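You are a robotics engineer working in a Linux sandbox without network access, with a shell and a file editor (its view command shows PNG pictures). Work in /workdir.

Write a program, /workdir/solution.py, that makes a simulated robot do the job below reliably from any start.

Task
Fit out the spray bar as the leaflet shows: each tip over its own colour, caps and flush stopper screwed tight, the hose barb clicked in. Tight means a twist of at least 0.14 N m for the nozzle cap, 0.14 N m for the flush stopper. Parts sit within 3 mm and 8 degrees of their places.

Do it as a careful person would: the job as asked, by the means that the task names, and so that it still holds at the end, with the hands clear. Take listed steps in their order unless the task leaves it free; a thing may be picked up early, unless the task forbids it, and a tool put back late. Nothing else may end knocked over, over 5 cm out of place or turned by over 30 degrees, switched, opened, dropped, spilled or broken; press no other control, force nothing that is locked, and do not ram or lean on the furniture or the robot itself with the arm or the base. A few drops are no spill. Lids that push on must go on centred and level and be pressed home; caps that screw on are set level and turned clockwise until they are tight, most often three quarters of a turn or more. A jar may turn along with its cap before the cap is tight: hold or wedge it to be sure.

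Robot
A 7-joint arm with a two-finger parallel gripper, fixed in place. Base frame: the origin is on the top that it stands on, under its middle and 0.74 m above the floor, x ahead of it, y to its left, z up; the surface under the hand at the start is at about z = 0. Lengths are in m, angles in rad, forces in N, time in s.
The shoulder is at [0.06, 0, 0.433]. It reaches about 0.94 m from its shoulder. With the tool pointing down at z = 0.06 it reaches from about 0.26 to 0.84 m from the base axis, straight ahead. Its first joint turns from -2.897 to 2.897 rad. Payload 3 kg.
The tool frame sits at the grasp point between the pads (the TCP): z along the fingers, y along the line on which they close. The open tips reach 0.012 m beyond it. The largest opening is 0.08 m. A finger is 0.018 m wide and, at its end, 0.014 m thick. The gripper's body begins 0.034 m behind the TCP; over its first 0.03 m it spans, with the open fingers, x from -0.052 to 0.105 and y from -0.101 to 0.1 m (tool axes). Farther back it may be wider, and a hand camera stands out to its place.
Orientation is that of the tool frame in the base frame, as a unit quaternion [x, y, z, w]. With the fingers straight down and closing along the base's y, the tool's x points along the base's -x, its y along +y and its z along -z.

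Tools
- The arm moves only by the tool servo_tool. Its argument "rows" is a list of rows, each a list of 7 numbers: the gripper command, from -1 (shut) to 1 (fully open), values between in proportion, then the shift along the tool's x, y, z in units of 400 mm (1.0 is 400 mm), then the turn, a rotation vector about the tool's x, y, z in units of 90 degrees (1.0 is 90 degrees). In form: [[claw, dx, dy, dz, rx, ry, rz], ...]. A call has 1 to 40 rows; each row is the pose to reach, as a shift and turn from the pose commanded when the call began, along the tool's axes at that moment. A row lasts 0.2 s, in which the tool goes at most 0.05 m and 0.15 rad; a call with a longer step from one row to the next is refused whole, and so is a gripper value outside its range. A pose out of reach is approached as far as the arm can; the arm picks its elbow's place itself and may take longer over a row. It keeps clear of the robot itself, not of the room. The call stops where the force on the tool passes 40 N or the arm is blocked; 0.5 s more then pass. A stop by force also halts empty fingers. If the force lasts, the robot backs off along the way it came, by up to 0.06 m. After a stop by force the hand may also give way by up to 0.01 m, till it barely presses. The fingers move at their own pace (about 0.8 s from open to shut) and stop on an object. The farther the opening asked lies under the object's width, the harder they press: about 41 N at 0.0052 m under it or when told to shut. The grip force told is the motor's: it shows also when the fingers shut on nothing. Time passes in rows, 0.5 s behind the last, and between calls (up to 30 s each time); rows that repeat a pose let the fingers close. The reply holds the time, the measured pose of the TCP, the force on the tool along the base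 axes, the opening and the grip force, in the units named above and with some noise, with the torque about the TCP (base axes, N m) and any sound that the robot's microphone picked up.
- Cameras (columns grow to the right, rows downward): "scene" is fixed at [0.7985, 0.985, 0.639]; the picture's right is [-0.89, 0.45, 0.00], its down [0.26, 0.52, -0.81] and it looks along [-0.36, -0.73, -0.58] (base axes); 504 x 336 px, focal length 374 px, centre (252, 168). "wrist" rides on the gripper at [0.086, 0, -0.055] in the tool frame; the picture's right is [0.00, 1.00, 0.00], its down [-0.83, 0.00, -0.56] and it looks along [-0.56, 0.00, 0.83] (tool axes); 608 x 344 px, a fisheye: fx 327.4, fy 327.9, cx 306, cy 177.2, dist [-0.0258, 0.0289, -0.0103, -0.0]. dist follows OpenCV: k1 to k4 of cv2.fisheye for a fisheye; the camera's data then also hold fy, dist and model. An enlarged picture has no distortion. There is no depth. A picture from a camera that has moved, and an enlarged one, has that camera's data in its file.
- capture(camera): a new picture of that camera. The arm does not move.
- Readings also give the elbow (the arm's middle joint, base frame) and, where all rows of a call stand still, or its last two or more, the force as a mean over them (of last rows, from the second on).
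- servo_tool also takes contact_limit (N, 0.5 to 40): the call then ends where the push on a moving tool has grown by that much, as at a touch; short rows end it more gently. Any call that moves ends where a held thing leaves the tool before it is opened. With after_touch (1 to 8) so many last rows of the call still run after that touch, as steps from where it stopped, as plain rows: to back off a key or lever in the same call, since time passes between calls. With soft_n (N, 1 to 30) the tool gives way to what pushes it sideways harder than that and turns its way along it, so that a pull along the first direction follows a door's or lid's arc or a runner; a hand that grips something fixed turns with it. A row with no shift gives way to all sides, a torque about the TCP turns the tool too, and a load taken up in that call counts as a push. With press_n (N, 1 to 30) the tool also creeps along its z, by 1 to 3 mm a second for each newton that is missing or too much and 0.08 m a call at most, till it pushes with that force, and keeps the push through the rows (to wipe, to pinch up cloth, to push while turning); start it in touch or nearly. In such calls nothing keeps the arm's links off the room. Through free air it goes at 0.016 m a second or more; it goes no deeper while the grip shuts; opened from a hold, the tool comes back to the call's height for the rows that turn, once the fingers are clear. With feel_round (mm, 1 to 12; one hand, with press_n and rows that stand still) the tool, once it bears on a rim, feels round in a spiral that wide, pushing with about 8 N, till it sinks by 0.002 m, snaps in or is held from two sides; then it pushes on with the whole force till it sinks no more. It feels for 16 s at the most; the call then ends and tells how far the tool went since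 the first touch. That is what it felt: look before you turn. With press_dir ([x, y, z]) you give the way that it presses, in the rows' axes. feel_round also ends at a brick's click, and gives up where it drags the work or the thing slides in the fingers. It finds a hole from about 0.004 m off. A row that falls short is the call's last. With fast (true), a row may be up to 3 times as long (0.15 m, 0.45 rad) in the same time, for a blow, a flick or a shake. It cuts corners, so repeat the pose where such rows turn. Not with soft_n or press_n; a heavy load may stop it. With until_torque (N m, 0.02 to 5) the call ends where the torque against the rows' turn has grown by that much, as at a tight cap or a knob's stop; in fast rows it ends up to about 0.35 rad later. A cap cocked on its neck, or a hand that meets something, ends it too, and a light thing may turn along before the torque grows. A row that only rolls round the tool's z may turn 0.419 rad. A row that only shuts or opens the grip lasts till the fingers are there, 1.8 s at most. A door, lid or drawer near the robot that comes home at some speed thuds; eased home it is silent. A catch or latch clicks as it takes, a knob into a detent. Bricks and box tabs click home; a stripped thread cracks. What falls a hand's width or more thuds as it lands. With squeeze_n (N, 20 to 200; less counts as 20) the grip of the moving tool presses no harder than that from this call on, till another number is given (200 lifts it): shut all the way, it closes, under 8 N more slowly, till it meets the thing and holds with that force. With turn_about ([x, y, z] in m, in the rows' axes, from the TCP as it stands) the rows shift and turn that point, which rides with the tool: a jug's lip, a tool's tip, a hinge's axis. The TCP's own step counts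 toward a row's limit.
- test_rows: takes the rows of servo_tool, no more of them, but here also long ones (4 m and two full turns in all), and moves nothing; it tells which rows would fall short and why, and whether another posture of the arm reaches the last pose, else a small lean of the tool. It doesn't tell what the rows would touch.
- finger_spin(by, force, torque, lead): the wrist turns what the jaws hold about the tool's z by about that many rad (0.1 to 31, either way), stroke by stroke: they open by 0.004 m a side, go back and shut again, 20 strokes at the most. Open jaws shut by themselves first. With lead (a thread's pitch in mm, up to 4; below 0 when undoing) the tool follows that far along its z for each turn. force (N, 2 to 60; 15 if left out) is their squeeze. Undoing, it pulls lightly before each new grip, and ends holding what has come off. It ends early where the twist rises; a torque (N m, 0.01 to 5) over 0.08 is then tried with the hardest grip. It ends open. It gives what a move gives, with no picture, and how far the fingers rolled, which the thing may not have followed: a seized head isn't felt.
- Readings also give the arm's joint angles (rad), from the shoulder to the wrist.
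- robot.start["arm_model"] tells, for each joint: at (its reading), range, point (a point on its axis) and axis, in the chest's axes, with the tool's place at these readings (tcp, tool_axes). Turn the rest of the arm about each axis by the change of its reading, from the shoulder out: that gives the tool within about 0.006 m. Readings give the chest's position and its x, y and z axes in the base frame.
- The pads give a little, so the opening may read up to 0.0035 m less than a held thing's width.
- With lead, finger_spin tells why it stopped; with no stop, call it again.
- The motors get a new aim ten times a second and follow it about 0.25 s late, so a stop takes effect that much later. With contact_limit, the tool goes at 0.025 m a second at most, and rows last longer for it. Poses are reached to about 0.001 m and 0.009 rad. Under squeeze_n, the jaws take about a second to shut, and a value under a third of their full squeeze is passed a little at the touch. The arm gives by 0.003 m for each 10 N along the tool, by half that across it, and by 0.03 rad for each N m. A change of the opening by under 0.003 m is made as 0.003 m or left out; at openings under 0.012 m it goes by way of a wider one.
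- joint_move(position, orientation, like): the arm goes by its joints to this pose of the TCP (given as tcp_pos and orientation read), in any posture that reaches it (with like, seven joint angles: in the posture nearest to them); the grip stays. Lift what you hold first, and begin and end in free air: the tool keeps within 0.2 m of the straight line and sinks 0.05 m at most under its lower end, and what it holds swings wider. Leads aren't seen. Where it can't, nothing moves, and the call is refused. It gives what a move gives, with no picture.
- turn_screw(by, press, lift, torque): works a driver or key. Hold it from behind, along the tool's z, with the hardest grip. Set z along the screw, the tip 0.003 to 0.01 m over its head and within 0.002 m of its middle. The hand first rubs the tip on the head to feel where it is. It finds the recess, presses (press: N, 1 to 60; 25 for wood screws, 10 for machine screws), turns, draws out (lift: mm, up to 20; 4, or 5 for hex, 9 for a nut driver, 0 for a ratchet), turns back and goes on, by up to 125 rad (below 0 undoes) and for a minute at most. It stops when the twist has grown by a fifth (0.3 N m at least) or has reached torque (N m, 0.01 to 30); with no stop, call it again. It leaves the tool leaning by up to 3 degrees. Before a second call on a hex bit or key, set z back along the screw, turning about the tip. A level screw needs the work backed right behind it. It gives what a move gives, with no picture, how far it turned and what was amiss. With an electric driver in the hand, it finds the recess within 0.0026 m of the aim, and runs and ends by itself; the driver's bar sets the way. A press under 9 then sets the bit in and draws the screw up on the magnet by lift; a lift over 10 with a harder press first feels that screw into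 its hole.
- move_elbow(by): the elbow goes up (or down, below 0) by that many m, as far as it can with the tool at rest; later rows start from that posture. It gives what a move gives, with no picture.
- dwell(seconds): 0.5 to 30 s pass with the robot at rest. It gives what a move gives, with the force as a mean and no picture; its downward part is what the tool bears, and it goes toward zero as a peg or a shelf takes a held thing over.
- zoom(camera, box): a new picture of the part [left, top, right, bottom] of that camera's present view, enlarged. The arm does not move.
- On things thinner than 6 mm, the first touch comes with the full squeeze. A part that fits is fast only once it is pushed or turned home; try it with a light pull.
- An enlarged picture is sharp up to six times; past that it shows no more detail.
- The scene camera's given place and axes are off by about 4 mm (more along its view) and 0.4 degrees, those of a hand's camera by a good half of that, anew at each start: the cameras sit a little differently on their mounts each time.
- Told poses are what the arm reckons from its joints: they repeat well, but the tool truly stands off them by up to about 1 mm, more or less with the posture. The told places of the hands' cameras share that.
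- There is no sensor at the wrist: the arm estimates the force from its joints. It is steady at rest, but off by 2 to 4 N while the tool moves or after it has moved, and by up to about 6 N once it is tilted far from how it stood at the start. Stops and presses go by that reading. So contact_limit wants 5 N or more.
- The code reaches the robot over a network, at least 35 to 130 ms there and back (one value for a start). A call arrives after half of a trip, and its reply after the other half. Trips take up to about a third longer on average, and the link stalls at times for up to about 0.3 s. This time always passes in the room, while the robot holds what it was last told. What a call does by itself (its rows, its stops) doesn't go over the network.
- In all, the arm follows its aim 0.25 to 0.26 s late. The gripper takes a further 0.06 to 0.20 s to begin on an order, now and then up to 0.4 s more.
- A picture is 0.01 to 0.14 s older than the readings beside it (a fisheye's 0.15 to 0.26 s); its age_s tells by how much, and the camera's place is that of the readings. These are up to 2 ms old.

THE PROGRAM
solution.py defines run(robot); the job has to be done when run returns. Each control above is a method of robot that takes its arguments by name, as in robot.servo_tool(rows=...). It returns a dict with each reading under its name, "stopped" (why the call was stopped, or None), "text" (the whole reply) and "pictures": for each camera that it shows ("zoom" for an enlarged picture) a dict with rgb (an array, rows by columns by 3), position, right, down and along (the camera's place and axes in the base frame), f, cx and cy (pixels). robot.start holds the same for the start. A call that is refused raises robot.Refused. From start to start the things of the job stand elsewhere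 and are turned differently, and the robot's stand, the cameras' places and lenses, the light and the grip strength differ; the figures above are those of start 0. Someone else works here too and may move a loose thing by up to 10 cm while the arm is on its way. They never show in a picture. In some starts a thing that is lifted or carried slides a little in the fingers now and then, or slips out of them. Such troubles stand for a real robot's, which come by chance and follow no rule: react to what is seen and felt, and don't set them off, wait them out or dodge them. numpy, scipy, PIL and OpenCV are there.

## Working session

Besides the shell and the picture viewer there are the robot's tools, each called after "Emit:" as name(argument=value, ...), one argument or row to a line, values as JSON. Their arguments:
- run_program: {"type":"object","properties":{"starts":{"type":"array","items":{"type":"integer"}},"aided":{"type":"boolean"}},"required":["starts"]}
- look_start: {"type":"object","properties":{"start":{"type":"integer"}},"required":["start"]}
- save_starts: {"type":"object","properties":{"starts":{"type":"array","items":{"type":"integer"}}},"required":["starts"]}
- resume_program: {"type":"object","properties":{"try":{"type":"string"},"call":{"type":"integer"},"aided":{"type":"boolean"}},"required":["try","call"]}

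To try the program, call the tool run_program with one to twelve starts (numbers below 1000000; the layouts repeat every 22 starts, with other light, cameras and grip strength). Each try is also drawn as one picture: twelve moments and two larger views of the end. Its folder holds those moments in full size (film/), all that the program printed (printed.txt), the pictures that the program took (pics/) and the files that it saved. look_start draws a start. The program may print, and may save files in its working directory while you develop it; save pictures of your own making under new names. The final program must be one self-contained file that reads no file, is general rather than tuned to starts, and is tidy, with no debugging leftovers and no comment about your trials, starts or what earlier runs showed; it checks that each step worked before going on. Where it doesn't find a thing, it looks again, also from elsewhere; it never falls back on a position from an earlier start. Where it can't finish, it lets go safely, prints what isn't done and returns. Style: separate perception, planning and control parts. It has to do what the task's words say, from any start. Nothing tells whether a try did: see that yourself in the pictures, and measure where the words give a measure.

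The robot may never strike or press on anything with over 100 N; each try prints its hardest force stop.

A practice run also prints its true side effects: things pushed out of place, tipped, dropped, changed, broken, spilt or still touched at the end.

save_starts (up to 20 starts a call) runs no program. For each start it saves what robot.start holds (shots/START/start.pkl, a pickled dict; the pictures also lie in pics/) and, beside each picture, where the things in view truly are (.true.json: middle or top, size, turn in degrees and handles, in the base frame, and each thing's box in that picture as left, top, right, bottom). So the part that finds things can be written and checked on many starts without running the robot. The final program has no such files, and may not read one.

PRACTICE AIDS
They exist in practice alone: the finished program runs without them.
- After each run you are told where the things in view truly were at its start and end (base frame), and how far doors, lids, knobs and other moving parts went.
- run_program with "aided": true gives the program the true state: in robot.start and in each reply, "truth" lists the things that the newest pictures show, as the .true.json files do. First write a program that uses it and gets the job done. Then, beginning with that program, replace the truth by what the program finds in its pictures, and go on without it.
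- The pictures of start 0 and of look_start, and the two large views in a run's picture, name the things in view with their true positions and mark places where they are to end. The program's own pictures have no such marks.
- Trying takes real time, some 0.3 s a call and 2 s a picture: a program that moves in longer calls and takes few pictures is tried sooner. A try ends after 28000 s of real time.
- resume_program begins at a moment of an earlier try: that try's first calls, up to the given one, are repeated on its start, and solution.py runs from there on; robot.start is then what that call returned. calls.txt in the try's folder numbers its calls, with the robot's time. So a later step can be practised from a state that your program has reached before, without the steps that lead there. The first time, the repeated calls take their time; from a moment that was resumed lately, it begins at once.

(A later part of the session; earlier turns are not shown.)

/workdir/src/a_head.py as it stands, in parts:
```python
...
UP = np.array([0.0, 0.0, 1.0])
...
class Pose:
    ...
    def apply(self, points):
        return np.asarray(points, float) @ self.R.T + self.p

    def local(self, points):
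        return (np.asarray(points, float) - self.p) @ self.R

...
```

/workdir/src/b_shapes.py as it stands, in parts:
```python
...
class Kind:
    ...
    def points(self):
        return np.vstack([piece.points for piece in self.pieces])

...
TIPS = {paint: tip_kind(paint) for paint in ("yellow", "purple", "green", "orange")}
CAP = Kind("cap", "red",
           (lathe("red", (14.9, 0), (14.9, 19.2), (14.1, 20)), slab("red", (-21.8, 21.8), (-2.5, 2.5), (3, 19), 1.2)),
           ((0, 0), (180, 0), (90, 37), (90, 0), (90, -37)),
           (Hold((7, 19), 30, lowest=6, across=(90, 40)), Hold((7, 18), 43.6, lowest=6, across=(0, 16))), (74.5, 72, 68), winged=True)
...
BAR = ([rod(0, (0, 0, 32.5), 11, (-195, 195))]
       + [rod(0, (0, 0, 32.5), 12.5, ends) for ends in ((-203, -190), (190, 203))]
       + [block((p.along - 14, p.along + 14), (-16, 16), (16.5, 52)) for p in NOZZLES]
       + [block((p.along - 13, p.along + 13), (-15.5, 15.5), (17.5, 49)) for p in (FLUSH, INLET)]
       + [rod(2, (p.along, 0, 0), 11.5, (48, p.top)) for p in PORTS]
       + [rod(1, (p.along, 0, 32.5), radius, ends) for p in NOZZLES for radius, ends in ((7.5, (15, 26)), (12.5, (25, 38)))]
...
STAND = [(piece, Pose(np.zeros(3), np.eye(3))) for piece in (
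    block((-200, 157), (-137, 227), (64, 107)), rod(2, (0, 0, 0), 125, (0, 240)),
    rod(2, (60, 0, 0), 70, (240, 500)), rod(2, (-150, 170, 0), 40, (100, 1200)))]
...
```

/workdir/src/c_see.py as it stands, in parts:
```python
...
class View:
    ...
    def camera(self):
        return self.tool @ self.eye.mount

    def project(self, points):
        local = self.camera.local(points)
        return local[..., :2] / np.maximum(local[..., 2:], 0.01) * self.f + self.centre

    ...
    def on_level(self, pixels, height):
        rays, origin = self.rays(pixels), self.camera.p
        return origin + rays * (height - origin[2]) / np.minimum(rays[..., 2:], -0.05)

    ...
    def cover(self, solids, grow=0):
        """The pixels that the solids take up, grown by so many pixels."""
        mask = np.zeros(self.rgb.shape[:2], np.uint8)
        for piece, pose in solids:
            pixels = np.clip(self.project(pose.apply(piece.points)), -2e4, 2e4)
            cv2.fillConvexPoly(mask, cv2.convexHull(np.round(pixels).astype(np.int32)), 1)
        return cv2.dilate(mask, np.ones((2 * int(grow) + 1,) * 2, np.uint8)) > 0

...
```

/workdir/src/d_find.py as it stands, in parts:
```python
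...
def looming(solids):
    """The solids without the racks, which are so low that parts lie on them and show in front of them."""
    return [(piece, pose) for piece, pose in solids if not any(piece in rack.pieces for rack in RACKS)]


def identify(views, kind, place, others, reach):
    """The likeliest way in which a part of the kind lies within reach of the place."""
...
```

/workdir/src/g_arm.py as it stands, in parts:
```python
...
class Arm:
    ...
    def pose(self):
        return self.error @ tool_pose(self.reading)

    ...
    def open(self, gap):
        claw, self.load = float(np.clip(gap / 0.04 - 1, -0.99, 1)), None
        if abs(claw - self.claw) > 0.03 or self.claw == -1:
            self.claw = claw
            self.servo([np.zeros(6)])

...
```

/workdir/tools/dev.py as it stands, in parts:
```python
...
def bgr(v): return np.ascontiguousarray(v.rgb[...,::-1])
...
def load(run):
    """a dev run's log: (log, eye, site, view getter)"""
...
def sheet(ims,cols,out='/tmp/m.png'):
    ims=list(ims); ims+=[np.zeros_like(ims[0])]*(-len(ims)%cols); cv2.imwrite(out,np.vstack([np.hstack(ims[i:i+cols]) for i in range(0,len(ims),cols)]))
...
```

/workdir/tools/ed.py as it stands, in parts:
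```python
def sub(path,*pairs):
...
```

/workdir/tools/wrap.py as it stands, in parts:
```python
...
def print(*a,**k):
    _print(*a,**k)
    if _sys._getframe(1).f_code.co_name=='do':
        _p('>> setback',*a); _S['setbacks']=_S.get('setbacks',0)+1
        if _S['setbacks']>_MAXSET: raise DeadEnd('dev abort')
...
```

```bash
cd /workdir && cat src/g_arm.py
```

```text
# ---------------------------------------------------------------------------- control

class Setback(Exception):
    """A step went wrong, but another look and another try may mend it."""


class DeadEnd(Exception):
    """The job can't go on."""


class Arm:
    """Moves the arm and the fingers, and keeps the newest reading."""

    SHORT = "the arm fell short"

    def __init__(self, robot):
        self.robot, self.reading = robot, robot.start
        self.kinematics = Kinematics(robot.start)
        self.claw = 1.0
        self.load = None                         # the part that was taken, in the tool's frame
        self.offsets = np.zeros(7)               # how far the joints truly stand off their readings
        self._aim = tool_pose(robot.start)

    @property
    def error(self):
        return self.kinematics.errors([self.posture], self.offsets)[0]

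    @property
    def pose(self):
        return self.error @ tool_pose(self.reading)

    @property
    def aim(self):
        """The pose last commanded, from which rows are reckoned."""
        return self.error @ self._aim

    @property
    def posture(self):
        return np.array(self.reading["joint angles"])

    @property
    def gap(self):
        return self.reading["finger_gap"]

    @property
    def holding(self):
        return self.load is not None and self.gap > MM

    @property
    def heard(self):
        return "heard:" in self.reading["text"]

    def _take(self, reading, aim):
        self.reading = reading
        distance, angle = aim.gap_to(tool_pose(reading))
        self._aim = aim if distance < 1.4 * MM and angle < 0.016 and not reading["stopped"] else tool_pose(reading)
        return reading["stopped"] or (self.SHORT if distance > 8 * MM or angle > 0.06 else None)

    def _rows(self, steps):
        return [[self.claw, *row] for row in (np.asarray(steps, float) / np.repeat([0.4, np.pi / 2], 3)).tolist()]

    def _steps(self, poses):
        back = self.aim.inverse()
        return [[*step.p, *rotvec_of(step.R)] for step in (back @ pose for pose in poses)]

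    def servo(self, steps, **options):
        """Runs rows of a shift (m) and a turn (rad) in the tool's axes; tells why they stopped short, if they did."""
        aim = self._aim @ Pose(np.array(steps[-1][:3], float), turn(steps[-1][3:]))
        return self._take(self.robot.servo_tool(rows=self._rows(steps), **options), aim)

    def follow(self, poses, **options):
        for first in range(0, len(poses), 40):
            if stopped := self.servo(self._steps(poses[first:first + 40]), **options):
                return stopped
        return None

    def can_follow(self, poses):
        return not poses or "fall short" not in self.robot.test_rows(rows=self._rows(self._steps(poses)))["text"]

    def move(self, goal, pace=0.012, **options):
        """Goes straight to the pose, by pace metres in a row."""
        return self.follow(line(self.aim, goal, pace), **options)

    def feel_along(self, poses, slow=0.008, force=7):
        """Goes through the poses, the last slow metres creeping, and stops at a touch. Tells how far short it stayed."""
        goal, way = poses[-1], poses[-1].p - poses[-2].p
        near = goal.shifted(-min(slow, np.linalg.norm(way)) * unit(way))
        stops = [self.aim, *poses[:-1], near]
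        stopped = self.follow([pose for a, b in zip(stops, stops[1:]) for pose in line(a, b, 5 * MM) + [b]], contact_limit=force)
        if not stopped:
            self._aim = tool_pose(self.reading)      # so that the last rows make up for what the arm lags behind
            stopped = self.follow([near, near, *line(near, goal, 1.5 * MM)], contact_limit=force)
        return goal.gap_to(self.pose)[0] if stopped else 0.0

    def open(self, gap):
        claw, self.load = float(np.clip(gap / 0.04 - 1, -0.99, 1)), None
        if abs(claw - self.claw) > 0.03 or self.claw == -1:
            self.claw = claw
            self.servo([np.zeros(6)])

    def grip(self, squeeze=200):
        self.claw = -1.0
        self.servo([np.zeros(6)], squeeze_n=squeeze)

    def swing(self, posture):
        """Goes to the posture along the straight line of the joints."""
        p, R = (x[0] for x in self.kinematics.forward(posture)[:2])
        try:
            return self._take(self.robot.joint_move(position=p.tolist(), orientation=Rotation.from_matrix(R).as_quat().tolist(),
                                                    like=posture.tolist()), Pose(p, R))
        except self.robot.Refused:
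            postures = np.linspace(self.posture, posture, int(np.abs(posture - self.posture).sum() / 0.035) + 2)[1:]
            poses = [Pose(p, R) for p, R in zip(*self.kinematics.forward(postures)[:2])]
            return next(filter(None, (self.follow(poses[k:k + 20]) for k in range(0, len(poses), 20))), None)


class Scout:
    """Takes the hand about the room, takes pictures, and keeps the site up to date."""

    def __init__(self, robot):
        self.robot, self.arm, self.eye, self.site = robot, Arm(robot), Eye(robot.start), Site()
        self.surveys = []

    def planner(self, without=None):
        return Planner(self.arm.kinematics, room_of(self.site, without), self.arm.posture, self.site.misses)

    def go(self, ways):
        """Takes the hand to the beginning of the first of the ways that it can get to, and returns that way."""
        load = self.arm.load
        for way in itertools.islice(ways, 6):
            route = self.planner().route(way.posture, self.arm.gap if load else way.gap, load)
            if route is None:
                continue
            if not load:
                self.arm.open(way.gap)
            stopped = next(filter(None, map(self.arm.swing, route)), None)
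            if not stopped and self.arm.can_follow(way.poses[1:]):
                return way
            if stopped not in (None, Arm.SHORT):
                raise Setback(f"stopped on the way: {stopped}")
        raise Setback("no free way leads there")

    def picture(self, box):
        time.sleep(0.3)
        return View(self.robot.zoom(camera="wrist", box=box)["pictures"]["zoom"], self.arm.pose, self.arm.gap, self.eye)

    def snap(self, target, half):
        return self.picture(self.eye.box(self.arm.pose, target, half))

    def look_at(self, target, distance, tilt, half, unlike=(), **options):
        """A view of what lies within half of the target, from another side than the views in unlike."""
        rays = [target - view.camera.p for view in unlike]
        gap = 0.08 if half > 0.1 or options.get("aside") else self.arm.gap
        self.go(self.planner().viewpoints(self.eye, target, distance, tilt, gap, rays, **options))
        return self.snap(target, half)

    def explore(self):
        """Finds the bar, the leaflet and the parts, and learns where the camera truly sits."""
        self.arm.move(self.arm.pose.shifted(max(0.42 - self.arm.pose.p[2], 0) * UP), 0.03)
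        overviews = self.find_bar()
        self.surveys = [self.survey(along, -0.02, 0.46) for along in (0, 0.28, -0.26)]
        self.site.leaflet = find_leaflet(overviews + self.surveys, self.site.bar) or self.site.leaflet
        self.gauge_ports(overviews + self.surveys)
        self.read_knobs()
        self.site.racks = {rack: pose for rack in RACKS if (pose := find_rack(self.surveys, self.site.bar, rack))}
        for view in self.surveys:
            self.site.take_in(view)

    def find_bar(self):
        views, (width, height) = [], self.eye.frame.tolist()
        for azimuth in np.radians((0, 50, -50, 100, -100)):
            R = tool_axes(azimuth + np.pi, -angle_between(self.eye.told.axis, UP))
            self.go(self.planner().sift([Way([Pose(0.45 * flat(azimuth) + 0.62 * UP - R @ self.eye.told.p, R)], 0.01, 0)]))
            views += [self.picture([left, 0, left + height, height]) for left in (0, width - height)]
            self.eye.learn_table(views)
            bar = find_bar(views)
            leaflet = bar and find_leaflet(views, bar)
            if leaflet:
                break
        if bar is None:
            raise DeadEnd("the spray bar can't be found")
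        self.site.bar, self.site.leaflet = bar, leaflet
        return views

    def survey(self, along, across, distance, unlike=()):
        """A wide view from above of a place in the bar's frame."""
        return self.look_at(self.site.bar.pose.apply([along, across, 0]), distance, 15 * bool(unlike), distance, unlike, leeway=15)

    def gauge_ports(self, wide_views):
        """Calibrates on the pads, and on the empty bores seen from all sides, at several distances and all over the picture."""
        site, views, sightings = self.site, [], []
        plan = zip(itertools.cycle((NOZZLES[1], NOZZLES[0], FLUSH, NOZZLES[1], NOZZLES[2], INLET)), itertools.cycle((0.22, 0.17, 0.15, 0.15, 0.24)),
                   itertools.cycle(((0, (0,)), (20, (0,)), (-20, (0,)), (15, (90, -90)))))
        for port, distance, (aside, rolls) in itertools.islice(plan, 24):
            earlier = views[-2:] + [s.view for s in sightings if s.port is port]
            try:
                views.append(self.look_at(site.bar.mouth(port), distance, 30, 0.03, earlier, aside=aside, rolls=rolls, leeway=10))
            except Setback:
                continue
            place = find_bore(views[-1], site.bar, port, 15 * MM if len(sightings) < 3 else 5 * MM)
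            if place is None:
                continue
            sightings.append(Sighting(port, views[-1], self.arm.posture, place))
            marks = [mark for view in wide_views for mark in find_pads(view)] if len(sightings) > 6 else []
            self.eye.mount, offsets, site.bar, misfit = calibrate(self.eye, self.arm.kinematics, site.bar, sightings, marks)
            if len(sightings) > 5 and misfit.max() > MM:
                del sightings[misfit.argmax()]
            elif len(sightings) >= 16:
                break
        if len(sightings) < 7:
            raise DeadEnd("the bar's ports can't be made out")
        self.eye.mount, self.arm.offsets, site.bar, _ = calibrate(self.eye, self.arm.kinematics, site.bar, sightings, marks)

    def read_knobs(self):
        bar = self.site.bar
        for port in NOZZLES:
            knob = bar.pose.apply(KNOB + [port.along * MM, 0, 0])
            bar.paints[port] = read_knob(self.surveys, bar, port) or read_knob([self.look_at(knob, 0.2, 10, 0.04)], bar, port)
            if bar.paints[port] is None:
                raise DeadEnd(f"the colour of the {port.name} can't be told")

    def scan(self, place):
        self.site.take_in(self.look_at(place * [1, 1, 0], 0.36, 0, 0.36, leeway=15))

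    def find(self, kind):
        """A loose part of the kind, seen closely from two sides. Looks further and further afield for it."""
        refuted = []
        stations = ((along, across) for across in (0.14, -0.13, 0.01, 0.3) for along in (0, 0.22, -0.22, 0.44, -0.44))
        for _ in range(40):
            guesses = [thing for thing in self.site.loose
                       if thing.kind is kind and sum(np.linalg.norm(thing.middle - place) < 0.012 for place in refuted) < 2]
            if guesses:
                guess = max(guesses, key=lambda thing: thing.match)
                if thing := self.examine(guess):
                    return thing
                refuted.append(guess.middle)
                self.scan(guess.middle)
            elif station := next(stations, None):
                with contextlib.suppress(Setback):
                    self.site.take_in(self.survey(*station, 0.34))
            else:
                break
        raise DeadEnd(f"no {kind.name} can be found")

    def examine(self, guess):
        """The part that lies about where the guess does, or None."""
        site, kind, views, thing = self.site, guess.kind, [], guess
        site.forget(guess)
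        while len(views) < 2 or (len(views) < 3 and thing.match < 0.7):
            views.append(self.look_at(thing.middle, 0.17, 25, 0.06, views))
            place = thing.middle * [1, 1, 0] + np.clip(thing.floor, site.bar.level, None) * UP
            thing = identify(views, kind, place, site.fixtures, 0.02 if len(views) == 1 else 0.012)
            if thing is None or thing.match < 0.4:
                return None
        for view in views:
            site.take_in(view)
        if thing.match < 0.58:
            return None
        drop = min(thing.floor - site.floors(thing.middle, kind.size), key=abs)
        if abs(drop) < 2.4 * MM:
            settled = Thing(kind, thing.pose.shifted(-drop * UP))
            thing = Thing(kind, fit(views, settled, (MM, MM, 0.03 * MM, 0.003, 0.003, 0.05), others=site.fixtures, reach=1.5 * MM).pose, thing.match)
        site.loose = [other for other in site.loose if np.linalg.norm(other.middle - thing.middle) > kind.size] + [thing]
        return thing
```

```bash
cd /workdir && cat src/h_job.py && cat tools/wrap.py tools/dev.py tools/show.py tools/tr.sh tools/sum.py
```

```text
# Where a part is tried when it doesn't go in at once: ahead and sideways of the hand.
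NUDGES = [np.zeros(3), *(radius * MM * flat(np.radians(angle)) for radius, angles in
                         ((1.1, (0, 180, 90, 270)), (2.1, (0, 180, 45, 225, 135, 315, 90, 270))) for angle in angles)]


def if_any(ways):
    """The ways as they are, or None if there are none."""
    first = next(ways, None)
    return first and itertools.chain([first], ways)


class Fitter:
    """Does the leaflet's steps, and checks each of them."""

    def __init__(self, robot):
        self.scout = Scout(robot)
        self.arm, self.site = self.scout.arm, self.scout.site

    def steps(self):
        for kinds in ([STRAINER] * 3, [SEAL] * 3, [TIPS[self.site.bar.paints[port]] for port in NOZZLES], [CAP] * 3):
            yield from zip(kinds, NOZZLES)
        yield from ((BARB, INLET), (STOPPER, FLUSH))

    def do(self, kind, port):
        seat, thing = self.site.seat(kind, port), None
        for _ in range(10):
            try:
                self.empty_hand(seat)
                thing = thing and self.check_seat(thing, port)
                thing = thing or self.bring(kind, port)
                if kind is BARB:
                    thing = self.press_home(thing, port)
                elif kind.winged:
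                    thing = self.screw_down(thing, port)
                self.site.fitted.append(thing)
                return
            except Setback as setback:
                print(f"{kind.name}, {port.name}: {setback}")
        raise DeadEnd(f"the {kind.name} doesn't go onto the {port.name}")

    def bring(self, kind, port):
        """Fetches a part and sets it on its port. One that lies awkwardly is first brought into the open."""
        seat = self.site.seat(kind, port)
        for _ in range(4):
            thing = self.scout.find(kind)
            planner = self.scout.planner(thing)
            if grasps := if_any(planner.transfers(thing, seat)):
                self.pick(thing, grasps)
                if thing := self.check_seat(self.put(seat, port), port):
                    return thing
                self.scout.scan(seat.p)
                raise Setback("it doesn't sit right")
            if grasps := if_any(planner.grasps(thing, lifting_poses(thing))):
                self.pick(thing, grasps)
                self.lay_down(seat)
            else:
                self.drag(thing, planner.drags(thing))
        raise Setback("it can't be taken so that it fits")

    def pick(self, thing, grasps):
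        grasp = self.scout.go(grasps)
        view, others = self.scout.snap(thing.middle, 0.04), self.site.around(thing)
        now = thing
        if visible_share(view, thing, others) > 0.4:
            now = fit([view], thing, (1 * MM, 1 * MM, 0.2 * MM, 0.01, 0.01, 0.03), others=others, reach=2 * MM)
            if now.match < 0.4 or np.linalg.norm(now.middle - thing.middle) > 3 * MM:
                raise Setback("it isn't where it was")
        poses = [pose.shifted(now.middle - thing.middle) for pose in grasp.poses]
        sink = 2.5 * MM if thing.kind is SEAL and not thing.perched else 0
        if self.arm.feel_along(poses[:-1] + [poses[-1].shifted(-sink * UP)]) > sink + 2.5 * MM:
            self.site.misses.append(poses[-1])
            self.leave(poses)
            raise Setback("the fingers met something")
        self.arm.grip(20 if thing.kind is SEAL else 200)
        if self.arm.gap < MM or not -4.5 * MM < self.arm.gap - grasp.note < 2 * MM:
            self.site.misses.append(poses[-1])
            self.arm.open(grasp.gap)
            self.leave(poses)
            raise Setback("the fingers missed it")
        self.site.forget(thing)
        tool = self.arm.pose
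        self.arm.load = squared(in_hand(now, tool.shifted(tool.R[:, 1] * tool.local(poses[-1].p)[1])))
        self.leave(poses)
        self.look_in_hand()

    def drag(self, thing, ways):
        """Presses on a part that the fingers can't get round, and draws it into the open."""
        way = self.scout.go(ways)
        over, end, start, touch = way.poses
        self.site.misses.append(touch)
        if self.arm.feel_along(way.poses[:3], 0.003) < 3 * MM:
            self.arm.feel_along([start, touch.shifted(-4 * MM * UP)], force=5)
            self.arm.move(self.arm.pose.shifted(-2.2 * MM * UP))
            self.arm.move(self.arm.aim.shifted(end.p - start.p), 2 * MM, contact_limit=18)
            self.site.forget(thing)
            self.site.note(Thing(thing.kind, thing.pose.shifted(end.p - start.p)))
        self.arm.move(end)
        self.arm.move(over)

    def leave(self, poses):
        """Goes back out along the poses, from the stretch that the hand has got to."""
        here = self.arm.pose.p
        detours = [np.linalg.norm(a.p - here) + np.linalg.norm(b.p - here) - a.gap_to(b)[0] for a, b in zip(poses, poses[1:])]
        for pose in poses[np.argmin(detours)::-1]:
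            if self.arm.move(pose):
                self.arm.move(pose)

    def look_in_hand(self):
        load = self.arm.load
        if not self.arm.holding:
            raise Setback("it slipped out of the fingers")
        self.arm.load = fit_in_hand(self.scout.snap(self.arm.pose.apply(load.middle), 1.5 * load.kind.size + 4 * MM), load)

    def put(self, seat, port):
        """Sets the held part on the port and lets go. Returns it as it should now sit."""
        arm, kind = self.arm, self.arm.load.kind
        way = self.scout.go(self.scout.planner().placings(arm.load, arm.gap, seat))
        for nudge in NUDGES:
            self.look_in_hand()
            way = next(self.scout.planner().placings(arm.load, arm.gap, way.note, step=360), None)
            if way is None:
                raise Setback("it has shifted in the fingers")
            side = way.poses[0].R[:, 1]
            hover, goal = (pose.shifted(nudge[0] * np.cross(side, UP) + nudge[1] * side) for pose in way.poses)
            beyond = 0.5 * MM + (kind.heights[1] - kind.heights[2]) * MM
            arm.feel_along([hover, goal.shifted(-beyond * UP)], self.clearance(kind, port) + beyond, 15 if kind is BARB else 9)
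            if arm.holding and arm.pose.apply(arm.load.pose.p)[2] < self.site.bar.level + kind.heights[0] * MM:
                self.release(way.gap, hover)
                return Thing(kind, Pose(seat.p, way.note.R))
            arm.move(hover)
        raise Setback("it doesn't go in")

    def clearance(self, kind, port):
        """How far over its seat a part is still clear of the port and of what is on it."""
        mouth = self.site.bar.mouth(port)
        tops = [thing.pose.apply(thing.kind.points)[:, 2].max() for thing in self.site.fitted
                if np.linalg.norm((thing.middle - mouth)[:2]) < 0.01]
        return max([mouth[2], *tops]) - self.site.seat(kind, port).p[2] + 3 * MM

    def release(self, gap, hover):
        self.arm.open(gap)
        self.arm.move(hover, 0.01)

    def lay_down(self, seat):
        """Lays the held part on bare table, if it can be so that it is easy to take to the seat from there."""
        load = self.arm.load
        places = free_places(self.site, self.scout.surveys, self.arm.pose.p)[:30:3]
        way = self.scout.go(self.scout.planner().stagings(load, self.arm.gap, places, seat))
        if not self.arm.holding:
            raise Setback("it slipped out of the fingers")
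        self.arm.feel_along([way.poses[0], way.poses[-1].shifted(-0.5 * MM * UP)])
        self.release(way.gap, way.poses[0])
        self.site.note(Thing(load.kind, way.note))

    def empty_hand(self, seat):
        """After a setback: lays down what is still held, or looks for what has slipped out."""
        if self.arm.holding:
            self.lay_down(seat)
        elif self.arm.load:
            self.arm.load = None
            self.scout.scan(self.arm.pose.p)

    def check_seat(self, thing, port):
        """The part as it is seen to sit on its port, or None. In doubt, it is looked at from another side."""
        views = [self.scout.snap(thing.middle, 0.035)]
        while not (seated := sits_right(views[-1], thing, self.site)) and len(views) < 4:
            with self.site.also(thing):
                if thing.kind is SEAL and len(views) % 2:
                    self.pat_down(thing)
                views.append(self.scout.look_at(thing.middle, 0.16, 40, 0.035, views))
        return seated

    def pat_down(self, seal):
        """Presses a seal that hangs askew down round the strainer's stem."""
        top = seal.pose.p + (2 * SEAL.centre[2] + FINGER.points[:, 2].max() + 1.5 * MM) * UP
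        way = self.scout.go(self.scout.planner().sift(
            [Way([Pose(top + 0.03 * UP, R), Pose(top, R)], 11 * MM, 0) for R in map(tool_axes, np.radians(np.arange(0, 360, 30)))], least=0))
        self.arm.feel_along([way.poses[0], way.poses[-1].shifted(-2.5 * MM * UP)], 0.012)
        self.arm.move(way.poses[0])

    def take_from_above(self, thing):
        """Lowers the upright, open hand round a part on its port. Returns the way that it came."""
        height, opening = UPRIGHT_HOLDS[thing.kind]
        yaws = heading(thing.pose.R[:, 0]) + np.radians(np.arange(0, 360, 180 if thing.kind.winged else 30))
        poses = [Pose(thing.pose.p + height * MM * UP, tool_axes(yaw)) for yaw in yaws]
        with self.site.also(thing):
            way = self.scout.go(self.scout.planner().sift([Way([pose.shifted(0.045 * UP), pose], opening * MM, 0) for pose in poses]))
        if self.arm.feel_along(way.poses) > 2 * MM:
            self.leave(way.poses)
            raise Setback("the fingers met something")
        return way

    def screw_down(self, thing, port):
        """Turns a cap or the stopper clockwise, half a turn at a time, till it is tight."""
        way = self.take_from_above(thing)
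        home = self.site.seat(thing.kind, port, home=True)
        pose, turned, tight = way.poses[-1], 0.0, False
        while not tight and turned < 9 * np.pi:
            while self.arm.posture[6] > -0.9:
                self.arm.servo([[0, 0, 0, 0, 0, -angle] for angle in np.linspace(0, np.pi, 10)[1:]])
                pose = pose.turned(np.pi * UP)
            self.arm.move(pose)
            self.arm.grip()
            angle, tight = self.twist(press=turned == 0)
            turned += angle
            self.arm.open(way.gap)
            sunk = min(thing.pose.p[2] - home.p[2], PITCH * turned / (2 * np.pi))
            pose = Pose(way.poses[-1].p - sunk * UP, pose.turned(-angle * UP).R)
        self.arm.move(pose.shifted(0.045 * UP))
        if not tight or not (thing := self.check_seat(Thing(thing.kind, Pose(home.p, turn(-turned * UP) @ thing.pose.R)), port)):
            raise Setback("it doesn't screw down")
        return thing

    def twist(self, press):
        """Turns what the fingers hold by half a turn. Returns the angle turned and whether it has come tight.

        It is tight when the torque ends a turn, and ends the next one again at once.
        """
        turned, last_stop = 0.0, None
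        while turned < np.pi - 0.05 or last_stop is not None:
            before, rest = self.arm.pose.R, np.pi - turned if last_stop is None else 0.6
            angles = np.linspace(0, rest, int(rest / (0.2 if last_stop is None else 0.05)) + 2)[1:]
            stopped = self.arm.servo([[0, 0, angle / (2 * np.pi) * PITCH, 0, 0, angle] for angle in angles], until_torque=0.35,
                                     **({"press_n": 5} if press else {}))
            turned += (-rotvec_of(self.arm.pose.R @ before.T)[2] + 1) % (2 * np.pi) - 1
            if stopped and "torque" not in stopped:
                break
            if stopped and last_stop is not None:
                return last_stop, True
            last_stop = turned if stopped else None
        return turned, False

    def press_home(self, thing, port):
        """Pushes the barb straight down till it clicks and withstands a light pull."""
        way = self.take_from_above(thing)
        self.arm.grip()
        for force in (30, 34, 38):
            self.arm.move(way.poses[-1].shifted(-0.02 * UP), 0.8 * MM, contact_limit=force)
            clicked = self.arm.heard
            self.arm.move(way.poses[-1].shifted(-MM * UP), 2 * MM)
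            if clicked := clicked or self.arm.move(way.poses[-1].shifted(6 * MM * UP), 0.7 * MM, contact_limit=8):
                break
        self.release(way.gap, way.poses[0])
        if not clicked or not (thing := self.check_seat(Thing(BARB, self.site.seat(BARB, port, home=True)), port)):
            raise Setback("it doesn't click home")
        return thing

    def stand_clear(self):
        """Lets go of what is still held, on the table or on whatever lies under the hand, and lifts the hand."""
        if self.arm.holding:
            with contextlib.suppress(Setback):
                self.lay_down(self.site.seat(self.arm.load.kind, NOZZLES[1]))
        if self.arm.holding:
            self.arm.feel_along([self.arm.pose, self.arm.pose.shifted(-self.arm.pose.p[2] * UP)])
            self.arm.open(self.arm.gap + 8 * MM)
        self.arm.move(self.arm.pose.shifted(max(0.17 - self.arm.pose.p[2], 0) * UP), contact_limit=15)


def run(robot):
    fitter, undone = Fitter(robot), ["all steps"]
    try:
        fitter.scout.explore()
        steps = list(fitter.steps())
        undone = [f"{kind.name} ({port.name})" for kind, port in steps]
        for kind, port in steps:
            fitter.do(kind, port)
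            del undone[0]
    except (Setback, DeadEnd, robot.Refused) as trouble:
        print(f"Giving up: {trouble}")
    fitter.stand_clear()
    print(f"Not done: {', '.join(undone)}" if undone else "The spray bar is fitted out.")


# ======================= development only: tracing
import pickle as _pk, functools as _ft
np.set_printoptions(precision=4, suppress=True, linewidth=200)
_LOG=[]; _T0=time.time(); _S={}; _TR=open('trace.txt','w')
def _p(*a):
    print(*a,file=_TR,flush=True)
def _d(x):
    if isinstance(x,Thing):
        return '<%s %s fl%.1f tilt%.0f yaw%.0f m%.2f>'%(x.kind.name,np.round(x.middle*1000,1),x.floor*1000,np.degrees(angle_between(x.pose.axis,UP)),np.degrees(heading(x.pose.R[:,0] if abs(x.pose.axis[2])>0.9 else x.pose.axis)),x.match)
    if isinstance(x,Way):
        R=x.poses[-1].R; return '<way %s c%.1f pitch%.0f yaw%.0f n%d gap%.0f>'%(np.round(x.poses[-1].p*1000,1),x.cost,-np.degrees(np.arcsin(R[2,0])),np.degrees(heading(np.cross(R[:,1],UP))),len(x.poses),x.gap*1000)
    if isinstance(x,(Kind,Port)): return x.name
    if isinstance(x,Pose): return str(np.round(x.p*1000,1))
    if isinstance(x,View): return '<view %d>'%getattr(x,'n',-1)
    if isinstance(x,(float,np.floating)): return '%.4f'%x
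    if isinstance(x,(list,tuple)): return '['+' '.join(map(_d,x[:3]))+']' if len(x)<6 else '[%d]'%len(x)
    return str(x)[:60] if isinstance(x,(int,str,bool,type(None),np.ndarray)) else type(x).__name__
def _wrap(owner,name,show=True):
    f=getattr(owner,name) if not isinstance(owner,dict) else owner[name]
    @_ft.wraps(f)
    def g(*a,**k):
        t=time.time(); args=' '.join(_d(x) for x in a[(0 if isinstance(owner,dict) else 1):])
        if show is None: _p('>>',name,args)
        try: r=f(*a,**k)
        except Exception as e:
            _p('  !',name,type(e).__name__,e); raise
        if show: _p('  ',name,args,'->',_d(r),'(%.1fs)'%(time.time()-t))
        return r
    owner.__setitem__(name,g) if isinstance(owner,dict) else setattr(owner,name,g)
_KEYS=('clock','tcp_pos','orientation','wrist_force','moment','finger_gap','finger_force','joint angles','elbow','chest position','chest axes','joints allow','truth','mean force','stops so far')
class _Robot:
    def __init__(s,r): s.r=r; s.start=r.start; s.Refused=r.Refused; s.n=0; s.truth=r.start.get('truth')
    def __getattr__(s,name):
        def f(**k):
            s.n+=1; t=time.time()
            try: l=getattr(s.r,name)(**k)
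            except s.Refused as e: _p('   #%d'%s.n,name,'REFUSED',e); raise
            if name=='test_rows':
                if 'every row' not in l['text']: _p('     #%d'%s.n,l['text'][:150])
                return l
            if name=='zoom': s.truth=l.get('truth'); return l
            x=[y[:110] for y in l['text'].split('\n') if not y.startswith(_KEYS)]
            if x: _S.setdefault('sounds',[]).append(x)
            _p('     #%d'%s.n,name[:5],len(k.get('rows',[])),{a:b for a,b in k.items() if a not in('rows','position','orientation','like')} or '','t%.0f'%l['clock'],np.round(np.array(l['tcp_pos'])*1000,1),'F',l['wrist_force'],'Mz',l['moment'][2],'gap',round(l['finger_gap']*1000,1),'q7',l['joint angles'][6],
               'qerr%.2f'%np.abs(np.array(k['like'])-l['joint angles']).max() if 'like' in k else '',x or '','(%.1fs)'%(time.time()-t))
            return l
        return f
_pic=Scout.picture
def _picture(self,box):
    v=_pic(self,box); v.n=len(_LOG); _S['scout']=self
    _LOG.append(dict(jpg=cv2.imencode('.png',v.rgb)[1],f=v.f,c=v.centre,tool=(v.tool.p,v.tool.R),gap=v.gap,call=self.robot.n,truth=self.robot.truth,q=self.arm.posture,
        loose=[(t.kind.name,t.pose.p,t.pose.R,t.match) for t in self.site.loose],fitted=[(t.kind.name,t.pose.p,t.pose.R,t.match) for t in self.site.fitted]))
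    tr=self.robot.truth or []
    c=v.on_level(v.frame/2,0.03); near=[t for t in tr if 'leaflet' not in t['name'] and np.linalg.norm(v.project(np.array(t['centre']))-v.frame/2)<130] if v.f>900 else []
    _p('     #%d'%self.robot.n,'view',v.n,*['TRUE %s %s tilt%s yaw%s z%s'%(t['name'],t['centre'],t['tilt'],t['yaw'],t.get('foot_top_z')) for t in near])
    return v
Scout.picture=_picture
_fih=fit_in_hand
def fit_in_hand(view,load):
    t=time.time(); r=_fih(view,load); _LOG[view.n]['load']=[(x.kind.name,x.pose.p,x.pose.R,x.match) for x in(load,r)]
    _p('   in hand',_d(Thing(r.kind,view.tool@r.pose,r.match)),'moved',np.round((r.middle-load.middle)*1000,1),np.round(np.degrees(rotvec_of(r.pose.R@load.pose.R.T)),1),'(%.1fs)'%(time.time()-t)); return r
_fit=fit
def fit(views,thing,*a,**k):
    r=_fit(views,thing,*a,**k)
    if _sys._getframe(1).f_code.co_name in('pick','sits_right'): _p('   fit',_d(views),_d(r),'moved',np.round((r.middle-thing.middle)*1000,1))
    return r
import sys as _sys
_cal=calibrate
def calibrate(eye,kin,bar,S,M):
    mount,o,b,res=out=_cal(eye,kin,bar,S,M); m=eye.told.inverse()@mount; a=np.round(heading(b.pose.R[:,0])/(np.pi/4))*np.pi/4
    _p('   calib',len(S),len(M),'bar',np.round(b.pose.p@turn(a*UP)*1000,1),'%.2f'%np.degrees(heading(b.pose.R[:,0])),'mount',np.round(m.p*1000,1),np.round(rotvec_of(m.R)*1000,1),'joints',np.round(o*1000,1),'res %.2f %.2f'%(1000*np.sqrt(np.mean(res**2)),1000*res.max())); return out
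for _n in('seal_shows','sits_right','find_bar','find_leaflet','find_rack'): _wrap(globals(),_n)
for _n in('go','examine'): _wrap(Scout,_n)
_wrap(Site,'take_in'); _wrap(Arm,'feel_along')
for _n in('do','pick','put','lay_down','screw_down','press_home','drag','check_seat','pat_down'): _wrap(Fitter,_n,None)
_wrap(Scout,'scan',None); _wrap(Fitter,'twist')
_ex=Scout.explore
def _explore(self):
    _ex(self)
    for t in self.site.loose: _p('   loose',_d(t),np.round(self.site.bar.pose.local(t.middle)[:2],3))
Scout.explore=_explore
_MAXSET=5; _print=print
def print(*a,**k):
    _print(*a,**k)
    if _sys._getframe(1).f_code.co_name=='do':
        _p('>> setback',*a); _S['setbacks']=_S.get('setbacks',0)+1
        if _S['setbacks']>_MAXSET: raise DeadEnd('dev abort')
_run=run
def run(robot):
    try: _run(_Robot(robot))
    finally:
        sc=_S.get('scout'); print('real %.0f s'%(time.time()-_T0),'views',len(_LOG))
        if sc and sc.site.bar:
            P=lambda p:p and (p.p,p.R)
            _pk.dump(dict(views=_LOG,start=robot.start,mount=P(sc.eye.mount),table=sc.eye.table,bar=P(sc.site.bar.pose),joints=sc.arm.offsets,leaflet=P(sc.site.leaflet),racks=[P(sc.site.racks.get(k)) for k in RACKS]),open('log.pkl','wb'))
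"""exec'd by the offline scripts: loads src and adds drawing helpers"""
import glob,pickle,sys,time
for _f in sorted(glob.glob('src/[a-z]_*.py')): exec(compile(open(_f).read(),_f,'exec'))
from tools.data import *
from tools.mont import mont
np.set_printoptions(precision=4,suppress=True,linewidth=170)
def view_of(l,eye): return View(l['pic'],tool_pose(l['arm']),l['arm']['finger_gap'],eye)
def bgr(v): return np.ascontiguousarray(v.rgb[...,::-1])
def draw_solids(im,v,solids,c=(0,255,0)):
    for piece,pose in solids:
        cv2.polylines(im,[cv2.convexHull(np.round(np.clip(v.project(pose.apply(piece.points)),-1e4,1e4)*16).astype(np.int32))],True,c,1,cv2.LINE_AA,4)
    return im
def draw_thing(im,v,t,c=(0,255,0),others=()):
    _,px,_=outline(v,t,others)
    for p in px: cv2.circle(im,tuple(np.round(p*16).astype(int)),10,c,-1,cv2.LINE_AA,4)
    return im
def crop(im,c,h,out=None):
    o=out or 2*h; z=o/(2*h)
    return cv2.warpAffine(im,np.array([[z,0,o/2-z*c[0]],[0,z,o/2-z*c[1]]]),(o,o),flags=cv2.INTER_CUBIC)
def label(im,t,row=0): cv2.putText(im,t,(3,13+14*row),0,0.45,(0,255,255),1); return im
def tilt_of(p): return np.degrees(angle_between(p.axis,UP))
CAL=pickle.load(open('/workdir/tools/calib.pkl','rb'))
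def setup(r):
    L=log(r); eye=Eye(L[-1]['start']); eye.learn_table([view_of(l,eye) for l in L if l['tag']=='over'])
    c=CAL[r]; eye.mount=Pose(c[0],c[1]); return L,eye,Bar(Pose(c[2],c[3]),dict(zip(NOZZLES,('yellow','purple','green'))))
def zoomed(v,P,half,out=600,gain=1.5):
    import copy; v=copy.copy(v); c=v.project(P); h=half*v.scale(P); z=out/(2*h)
    im=crop(np.clip(bgr(v)*gain,0,255).astype(np.uint8),c,h,out); v.centre=(v.centre-c)*z+out/2; v.f*=z; v.frame=np.array([out,out]); return im,v
def start0():
    L=pickle.load(open('runs/007_start0/log.pkl','rb')); eye=Eye(pickle.load(open('shots/0/start.pkl','rb')))
    eye.learn_table([view_of(l,eye) for l in L[32:]])
    bar=Bar(Pose(np.array([0.435,0.2717,0]),turn(np.pi/4*UP)),{},{})
    P=dict(F=FLUSH,Y=NOZZLES[0],P=NOZZLES[1],G=NOZZLES[2],I=INLET)
    S=[find_bore(view_of(l,eye),bar,P[l['tag'][4]],0.006) for l in L if l['tag'].startswith('port')]
    S=[s for s in S if s and angle_between(s.view.camera.R@s.place,-UP)>0.3]
    bar,res=calibrate(eye,bar,S); return L,eye,bar,res
KN={'nozzle strainer':STRAINER,'rubber seal':SEAL,'nozzle cap':CAP,'hose barb':BARB,'flush stopper':STOPPER,**{p+' nozzle tip':k for p,k in TIPS.items()}}
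LEAF={r:Pose(*x) for r,x in pickle.load(open('/workdir/tools/leaf.pkl','rb')).items()}
def true_things(r,L=None):
    """things from the truth; lying ones by the pictures"""
    L,eye,bar=setup(r); out=[]
    for t in L[-1]['truth']:
        if t['name'] not in KN: continue
        k=KN[t['name']]
        if t['tilt']==0 and not k.winged: out.append(Thing(k,Pose(np.array([*t['centre'][:2],t['foot_top_z'][0]]),np.eye(3)))); continue
        V=[view_of(l,eye) for l in L if l['tag'] in(t['name'],'survey')]; V=[v for v in V if v.holds(v.project(np.array(t['centre'])),15) and not v.cover(v.fingers,3)[tuple(v.project(np.array(t['centre'])).astype(int)[::-1])]]
        V.sort(key=lambda v:-v.f); fl=0.005*(t['foot_top_z'][0]>0.003) if t['tilt']==0 else 0.005*(t['centre'][2]>0.0125)
        f=identify(V[:1],k,np.array([*t['centre'][:2],fl]),bar.solids,0.012)
        out.append(Thing(k,f.pose.shifted([0,0,fl-f.floor]),f.match))
    return out
KB={k.name:k for k in KINDS}
def load(run):
    """a dev run's log: (log, eye, site, view getter)"""
    r=sorted(glob.glob('runs/%s*'%run))[-1] if not run.startswith('runs') else run
    G=pickle.load(open(r+'/log.pkl','rb')); eye=Eye(G['start']); eye.table=G['table']; eye.mount=Pose(*G['mount']); site=Site()
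    site.bar=Bar(Pose(*G['bar']),{}); site.leaflet=G['leaflet'] and Pose(*G['leaflet'])
    site.racks={k:Pose(site.bar.pose.apply(np.append(k.place,0)*MM),site.bar.pose.R) for k in RACKS}
    def V(n):
        l=G['views'][n]; site.loose,site.fitted=([Thing(KB[k],Pose(p,R),m) for k,p,R,m in l[x]] for x in('loose','fitted'))
        v=View(dict(rgb=cv2.imdecode(l['jpg'],1),f=l['f'],cx=l['c'][0],cy=l['c'][1]),Pose(*l['tool']),l['gap'],eye); v.n=n; v.truth=l['truth']
        v.loads=[Thing(KB[k],v.tool@Pose(p,R),m) for k,p,R,m in l.get('load',[])]
        return v
    return G,eye,site,V
def sheet(ims,cols,out='/tmp/m.png'):
    ims=list(ims); ims+=[np.zeros_like(ims[0])]*(-len(ims)%cols); cv2.imwrite(out,np.vstack([np.hstack(ims[i:i+cols]) for i in range(0,len(ims),cols)]))
def draw_terms(im,w,v,t,others=(),span=0.6*MM):
    P,px,nr=outline(v,t,others); off,cl=find_edges(v,t.kind.paint,px,nr,max(span*v.scale(t.middle),2))
    for p,o,c,n in zip(w.project(P),off,cl,nr):
        good=c>0.5 and abs(o)/v.scale(t.middle)<0.4*MM
        cv2.circle(im,tuple(np.round(p*16).astype(int)),20,(0,255,0) if good else (0,255,255) if c>0.5 else (0,0,255),-1,cv2.LINE_AA,4)
    return im
def world(r,upto=14):
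    """layout r with the first upto parts fitted: site, planner factory, kinematics"""
    L,eye,bar=setup(r); site=Site(); site.bar=bar; site.leaflet=LEAF[r]
    site.racks={k:Pose(bar.pose.apply(np.append(k.place,0)*MM),bar.pose.R) for k in RACKS}
    kin=Kinematics(L[-1]['start']); q=kin.inverse([Pose(bar.pose.p+0.25*UP,tool_axes(heading(bar.pose.p)+np.pi))])[0][0]
    steps=[(k,p) for ks in([STRAINER]*3,[SEAL]*3,[TIPS[c] for c in('yellow','purple','green')],[CAP]*3) for k,p in zip(ks,NOZZLES)]+[(BARB,INLET),(STOPPER,FLUSH)]
    site.fitted=[Thing(k,site.seat(k,p,True)) for k,p in steps[:upto]]; site.surveys=[view_of(l,eye) for l in L if l['tag']=='survey']
    return site,lambda without=None:Planner(kin,room_of(site,without),q,[]),eye
RUNS=sorted(glob.glob('runs/01[34]_*'))
def recal(run):
    """an old run's log with the new calibration applied"""
    G,eye,site,V=load(run); S=[]; kin=Kinematics(G['start'])
    for n in range(5,min(26,len(G["views"]))):
        v=V(n)
        if G['views'][n]['loose']: break
        if v.f<1000: continue
        p=min(PORTS,key=lambda p:np.linalg.norm(v.project(site.bar.mouth(p))-v.frame/2)); s=find_bore(v,site.bar,p,3*MM)
        if s is not None: S.append(Sighting(p,v,G['views'][n]['q'],s))
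    M=[m for v in [V(n) for n in range(8) if V(n).f<700] for m in find_pads(v)]
    eye.mount,off,site.bar,res=calibrate(eye,kin,site.bar,S,M)
    def W(n):
        v=V(n); e=kin.errors([G['views'][n]['q']],off)[0]; v.tool=e@v.tool; v.loads=[Thing(t.kind,e@t.pose,t.match) for t in v.loads]; return v
    return G,eye,site,W
"""show.py RUN x,y,z|c half cols n n n : crops of logged views (c = picture's middle, f = full picture)"""
exec(open('tools/dev.py').read())
ims=[]
for spec in ' '.join(sys.argv[2:]).split('/'):
    run,at,half,*ns=spec.split(); G,eye,site,V=load(run); size=1520//int(sys.argv[1])
    for n in map(int,ns):
        v=V(n)
        if at=='f': im=cv2.resize(np.clip(bgr(v)*1.3,0,255).astype(np.uint8),(size,size),interpolation=cv2.INTER_AREA); import copy; w=copy.copy(v); z=size/v.frame[0]; w.f=v.f*z; w.centre=v.centre*z; w.frame=np.array([size,size])
        else: im,w=zoomed(v,v.loads[-1].middle if at=='h' else np.array(at.split(','),float)*MM,float(half)*MM,size)
        if at=='h': draw_thing(im,w,v.loads[0],(0,0,255)); draw_thing(im,w,v.loads[1])
        ims.append(label(im,'%s %d'%(run[-3:],n)))
sheet(ims,int(sys.argv[1]))
#!/bin/sh
# tr.sh RUN FROM_PATTERN N : compact trace
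f=$(ls -d /workdir/runs/$1* | tail -1)/trace.txt
grep -v "take_in\|   go " $f | sed 's/ q7 [-0-9.]* / /; s/ ([0-9.]*s)$//; s/stopped in row \([0-9]*\): the force on the tool changed.*/TOUCH r\1/; s/TRUE nozzle /T /g; s/contact_limit/cl/' | cut -c1-${W:-190} | grep -m1 -A$3 -- "$2"
"""sum.py RUNPREFIX : one line per try with the nudges per put, setbacks, calibration"""
import glob,re,sys
for r in sorted(glob.glob('/workdir/runs/%s*'%sys.argv[1])):
    L=open(r+'/trace.txt').read().split('\n'); out=[]; cur=None; cal=''
    for l in L:
        if l.startswith('   calib'): cal=l[8:]
        if l.startswith('>> do '): out.append('|'+l[6:10].strip()); cur=None
        elif l.startswith('>> put'): out.append(0); cur='put'
        elif l.startswith('>> lay_down'): out.append('L'); cur=None
        elif l.startswith('>> drag'): out.append('D'); cur=None
        elif l.startswith('>> pat_down'): out.append('P'); cur=None
        elif l.startswith('>> setback'): out.append('!'); cur=None
        elif l.startswith('>> '): cur=None
        elif cur=='put' and l.startswith('   feel_along'): out[-1]+=1
    print(r[-9:],' '.join(map(str,out)).replace('|','/ '))
    if len(sys.argv)>2: print('    ',cal)
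```

```bash
cd /workdir && export PYTHONPATH=$PYTHONPATH:. && cat > /tmp/a.py <<'E'
exec(open('tools/dev.py').read())
ims=[]
for run,n,kind in (('025_start115',57,TIPS['yellow']),('025_start115',59,TIPS['yellow']),('025_start120',101,CAP),('025_start120',103,CAP)):
    G,eye,site,V=load(run); v=V(n)
    place=v.on_level(v.frame/2,0.012)*[1,1,0]+0.005*UP
    m=v.cover(looming(site.fixtures),3)
    print(run,n,place,m.mean(),[ (i,round(v.cover([s]).mean(),2)) for i,s in enumerate(site.fixtures) if v.cover([s]).mean()>0.05], len(STAND),len(BAR))
    t=identify([v],kind,place,site.fixtures,0.02); print(t and (t.match,t.middle))
    im=bgr(v).copy(); im[m]//=2; ims.append(cv2.resize(im,(380,380)))
sheet(ims,4)
E
python /tmp/a.py
```

```text
025_start115 57 [0.3485 0.3074 0.005 ] 0.826940140235457 [(3, np.float64(0.79))] 4 23
None
025_start115 59 [0.348  0.3097 0.005 ] 1.0 [(3, np.float64(1.0))] 4 23
None
025_start120 101 [ 0.5814 -0.1079  0.005 ] 1.0 [(3, np.float64(1.0)), (49, np.float64(0.17))] 4 23
None
025_start120 103 [ 0.5813 -0.1073  0.005 ] 1.0 [(3, np.float64(1.0)), (49, np.float64(0.17))] 4 23
None
```

View /tmp/m.png

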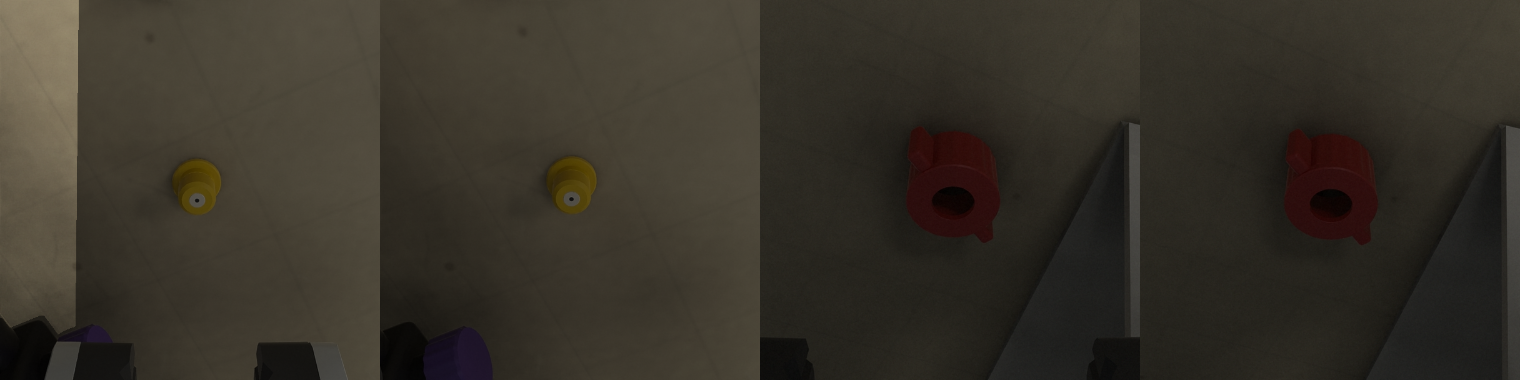

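```bash
cd /workdir && export PYTHONPATH=$PYTHONPATH:. && python - <<'E'
from tools.ed import sub
sub('src/c_see.py','''            pixels = np.clip(self.project(pose.apply(piece.points)), -2e4, 2e4)
            cv2.fillConvexPoly(mask, cv2.convexHull(np.round(pixels).astype(np.int32)), 1)
''','''            points = pose.apply(piece.points)
            depth = self.camera.local(points)[:, 2] - 0.02
            front, back = points[depth > 0], points[depth <= 0]
            share = depth[depth > 0, None] / (depth[depth > 0, None] - depth[depth <= 0])
            cuts = front[:, None] + share[..., None] * (back - front[:, None])
            if len(front):
                pixels = self.project(np.vstack([front, cuts.reshape(-1, 3)]))
                cv2.fillConvexPoly(mask, cv2.convexHull(np.round(pixels).astype(np.int32)), 1)
''')
E
cat tools/ed.py; python /tmp/a.py; W=170 tools/tr.sh 025_start117 "screw_down flush" 25; grep -n -B12 -A6 "40 N\|passed" runs/025_start118/trace.txt | grep -v "take_in" | cut -c1-200 | head -40
```

```text
def sub(path,*pairs):
    path='/workdir/src/'+path if '/' not in path else path; s=open(path).read()
    for a,b in zip(pairs[::2],pairs[1::2]):
        if isinstance(a,tuple):
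            i=s.index(a[0]); j=s.index(a[1],i+1) if a[1] else len(s); s=s[:i]+b+s[j:]
        else:
            assert s.count(a)==1,(s.count(a),a); s=s.replace(a,b)
    open(path,'w').write(s)
025_start115 57 [0.3485 0.3074 0.005 ] 0.048276272506925205 [] 4 23
(np.float64(0.9065483194721177), array([0.3501, 0.3104, 0.0069]))
025_start115 59 [0.348  0.3097 0.005 ] 0.04231139629501385 [] 4 23
(np.float64(0.898341551894183), array([0.3497, 0.3107, 0.0067]))
025_start120 101 [ 0.5814 -0.1079  0.005 ] 0.17172080592105263 [(49, np.float64(0.17))] 4 23
(np.float64(0.9303386189725161), array([ 0.5805, -0.1066,  0.011 ]))
025_start120 103 [ 0.5813 -0.1073  0.005 ] 0.17492371450831026 [(49, np.float64(0.17))] 4 23
(np.float64(0.9359821376637846), array([ 0.5812, -0.107 ,  0.0109]))
160-   examine <strainer [744.3 228.1  16.4] fl-0.1 tilt0 yaw-0 m0.80> -> <strainer [744.2 227.5  16.5] fl-0.0 tilt0 yaw1 m0.86> (11.7s)
161->> pick <strainer [744.2 227.5  16.5] fl-0.0 tilt0 yaw1 m0.86> chain
162-     #77 servo 1  t158 [743.9 232.2 102.5] F [-0.6, -0.4, 0.1] Mz 0.19 gap 19.5 q7 -0.92   (1.2s)
163-     #78 joint 0  t159 [744.  227.7  98.5] F [-0.6, 0.7, 0.6] Mz 0.12 gap 19.5 q7 -0.89 qerr0.02  (0.7s)
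164-   go chain -> <way [744.2 227.5  38.5] c2.0 pitch-0 yaw70 n2 gap20> (2.1s)
165-     #80 view 29 TRUE nozzle strainer [0.744, 0.228, 0.017] tilt0 yaw93.0 z[0.0, 0.033]
166-   fit [<view 29>] <strainer [744.4 227.9  16.5] fl-0.0 tilt0 yaw0 m0.97> moved [0.2 0.3 0. ]
167-     #81 servo 14 {'contact_limit': 7} t162 [744.6 228.4  46.1] F [-0.3, 0.2, 0.0] Mz 0.15 gap 19.5 q7 -0.888   (2.0s)
168-     #82 servo 8 {'contact_limit': 7} t165 [743.7 227.9  37.9] F [0.2, 1.0, -0.3] Mz 0.23 gap 19.5 q7 -0.895   (2.1s)
169-   feel_along [[744.4 227.9  98.5] [744.4 227.9  38.5]] -> 0.0000 (4.0s)
170:     #83 servo 1 {'squeeze_n': 200} t166 [744.2 227.9  39.4] F [-2.0, 0.7, 3.2] Mz 0.12 gap 6.5 q7 -0.895  ['stopped in row 1: the force on the tool passed its limit at 40 N (the readings are from
171-     #84 servo 5  t167 [743.8 228.1  96.3] F [-1.4, 0.0, -0.5] Mz -0.03 gap 6.5 q7 -0.892   (1.5s)
172-     #85 view 30 TRUE nozzle strainer [0.744, 0.229, 0.074] tilt3 yaw88.0 z[0.057, 0.091]
173-   in hand <strainer [744.2 227.8  73.3] fl56.6 tilt2 yaw1 m0.84> moved [ 0.1 -0.4  0.2] [ 1.8 -0.8 -0.3] (0.0s)
174->> put [505.7 201.   53.9] middle nozzle
175-     #86 joint 0  t170 [505.7 201.3 139.5] F [-0.5, 0.9, 0.4] Mz 0.03 gap 6.5 q7 -1.321 qerr0.02  (2.7s)
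176-   go generator -> <way [506.  201.1  93.9] c0.6 pitch-1 yaw99 n2 gap14> (3.0s)
```

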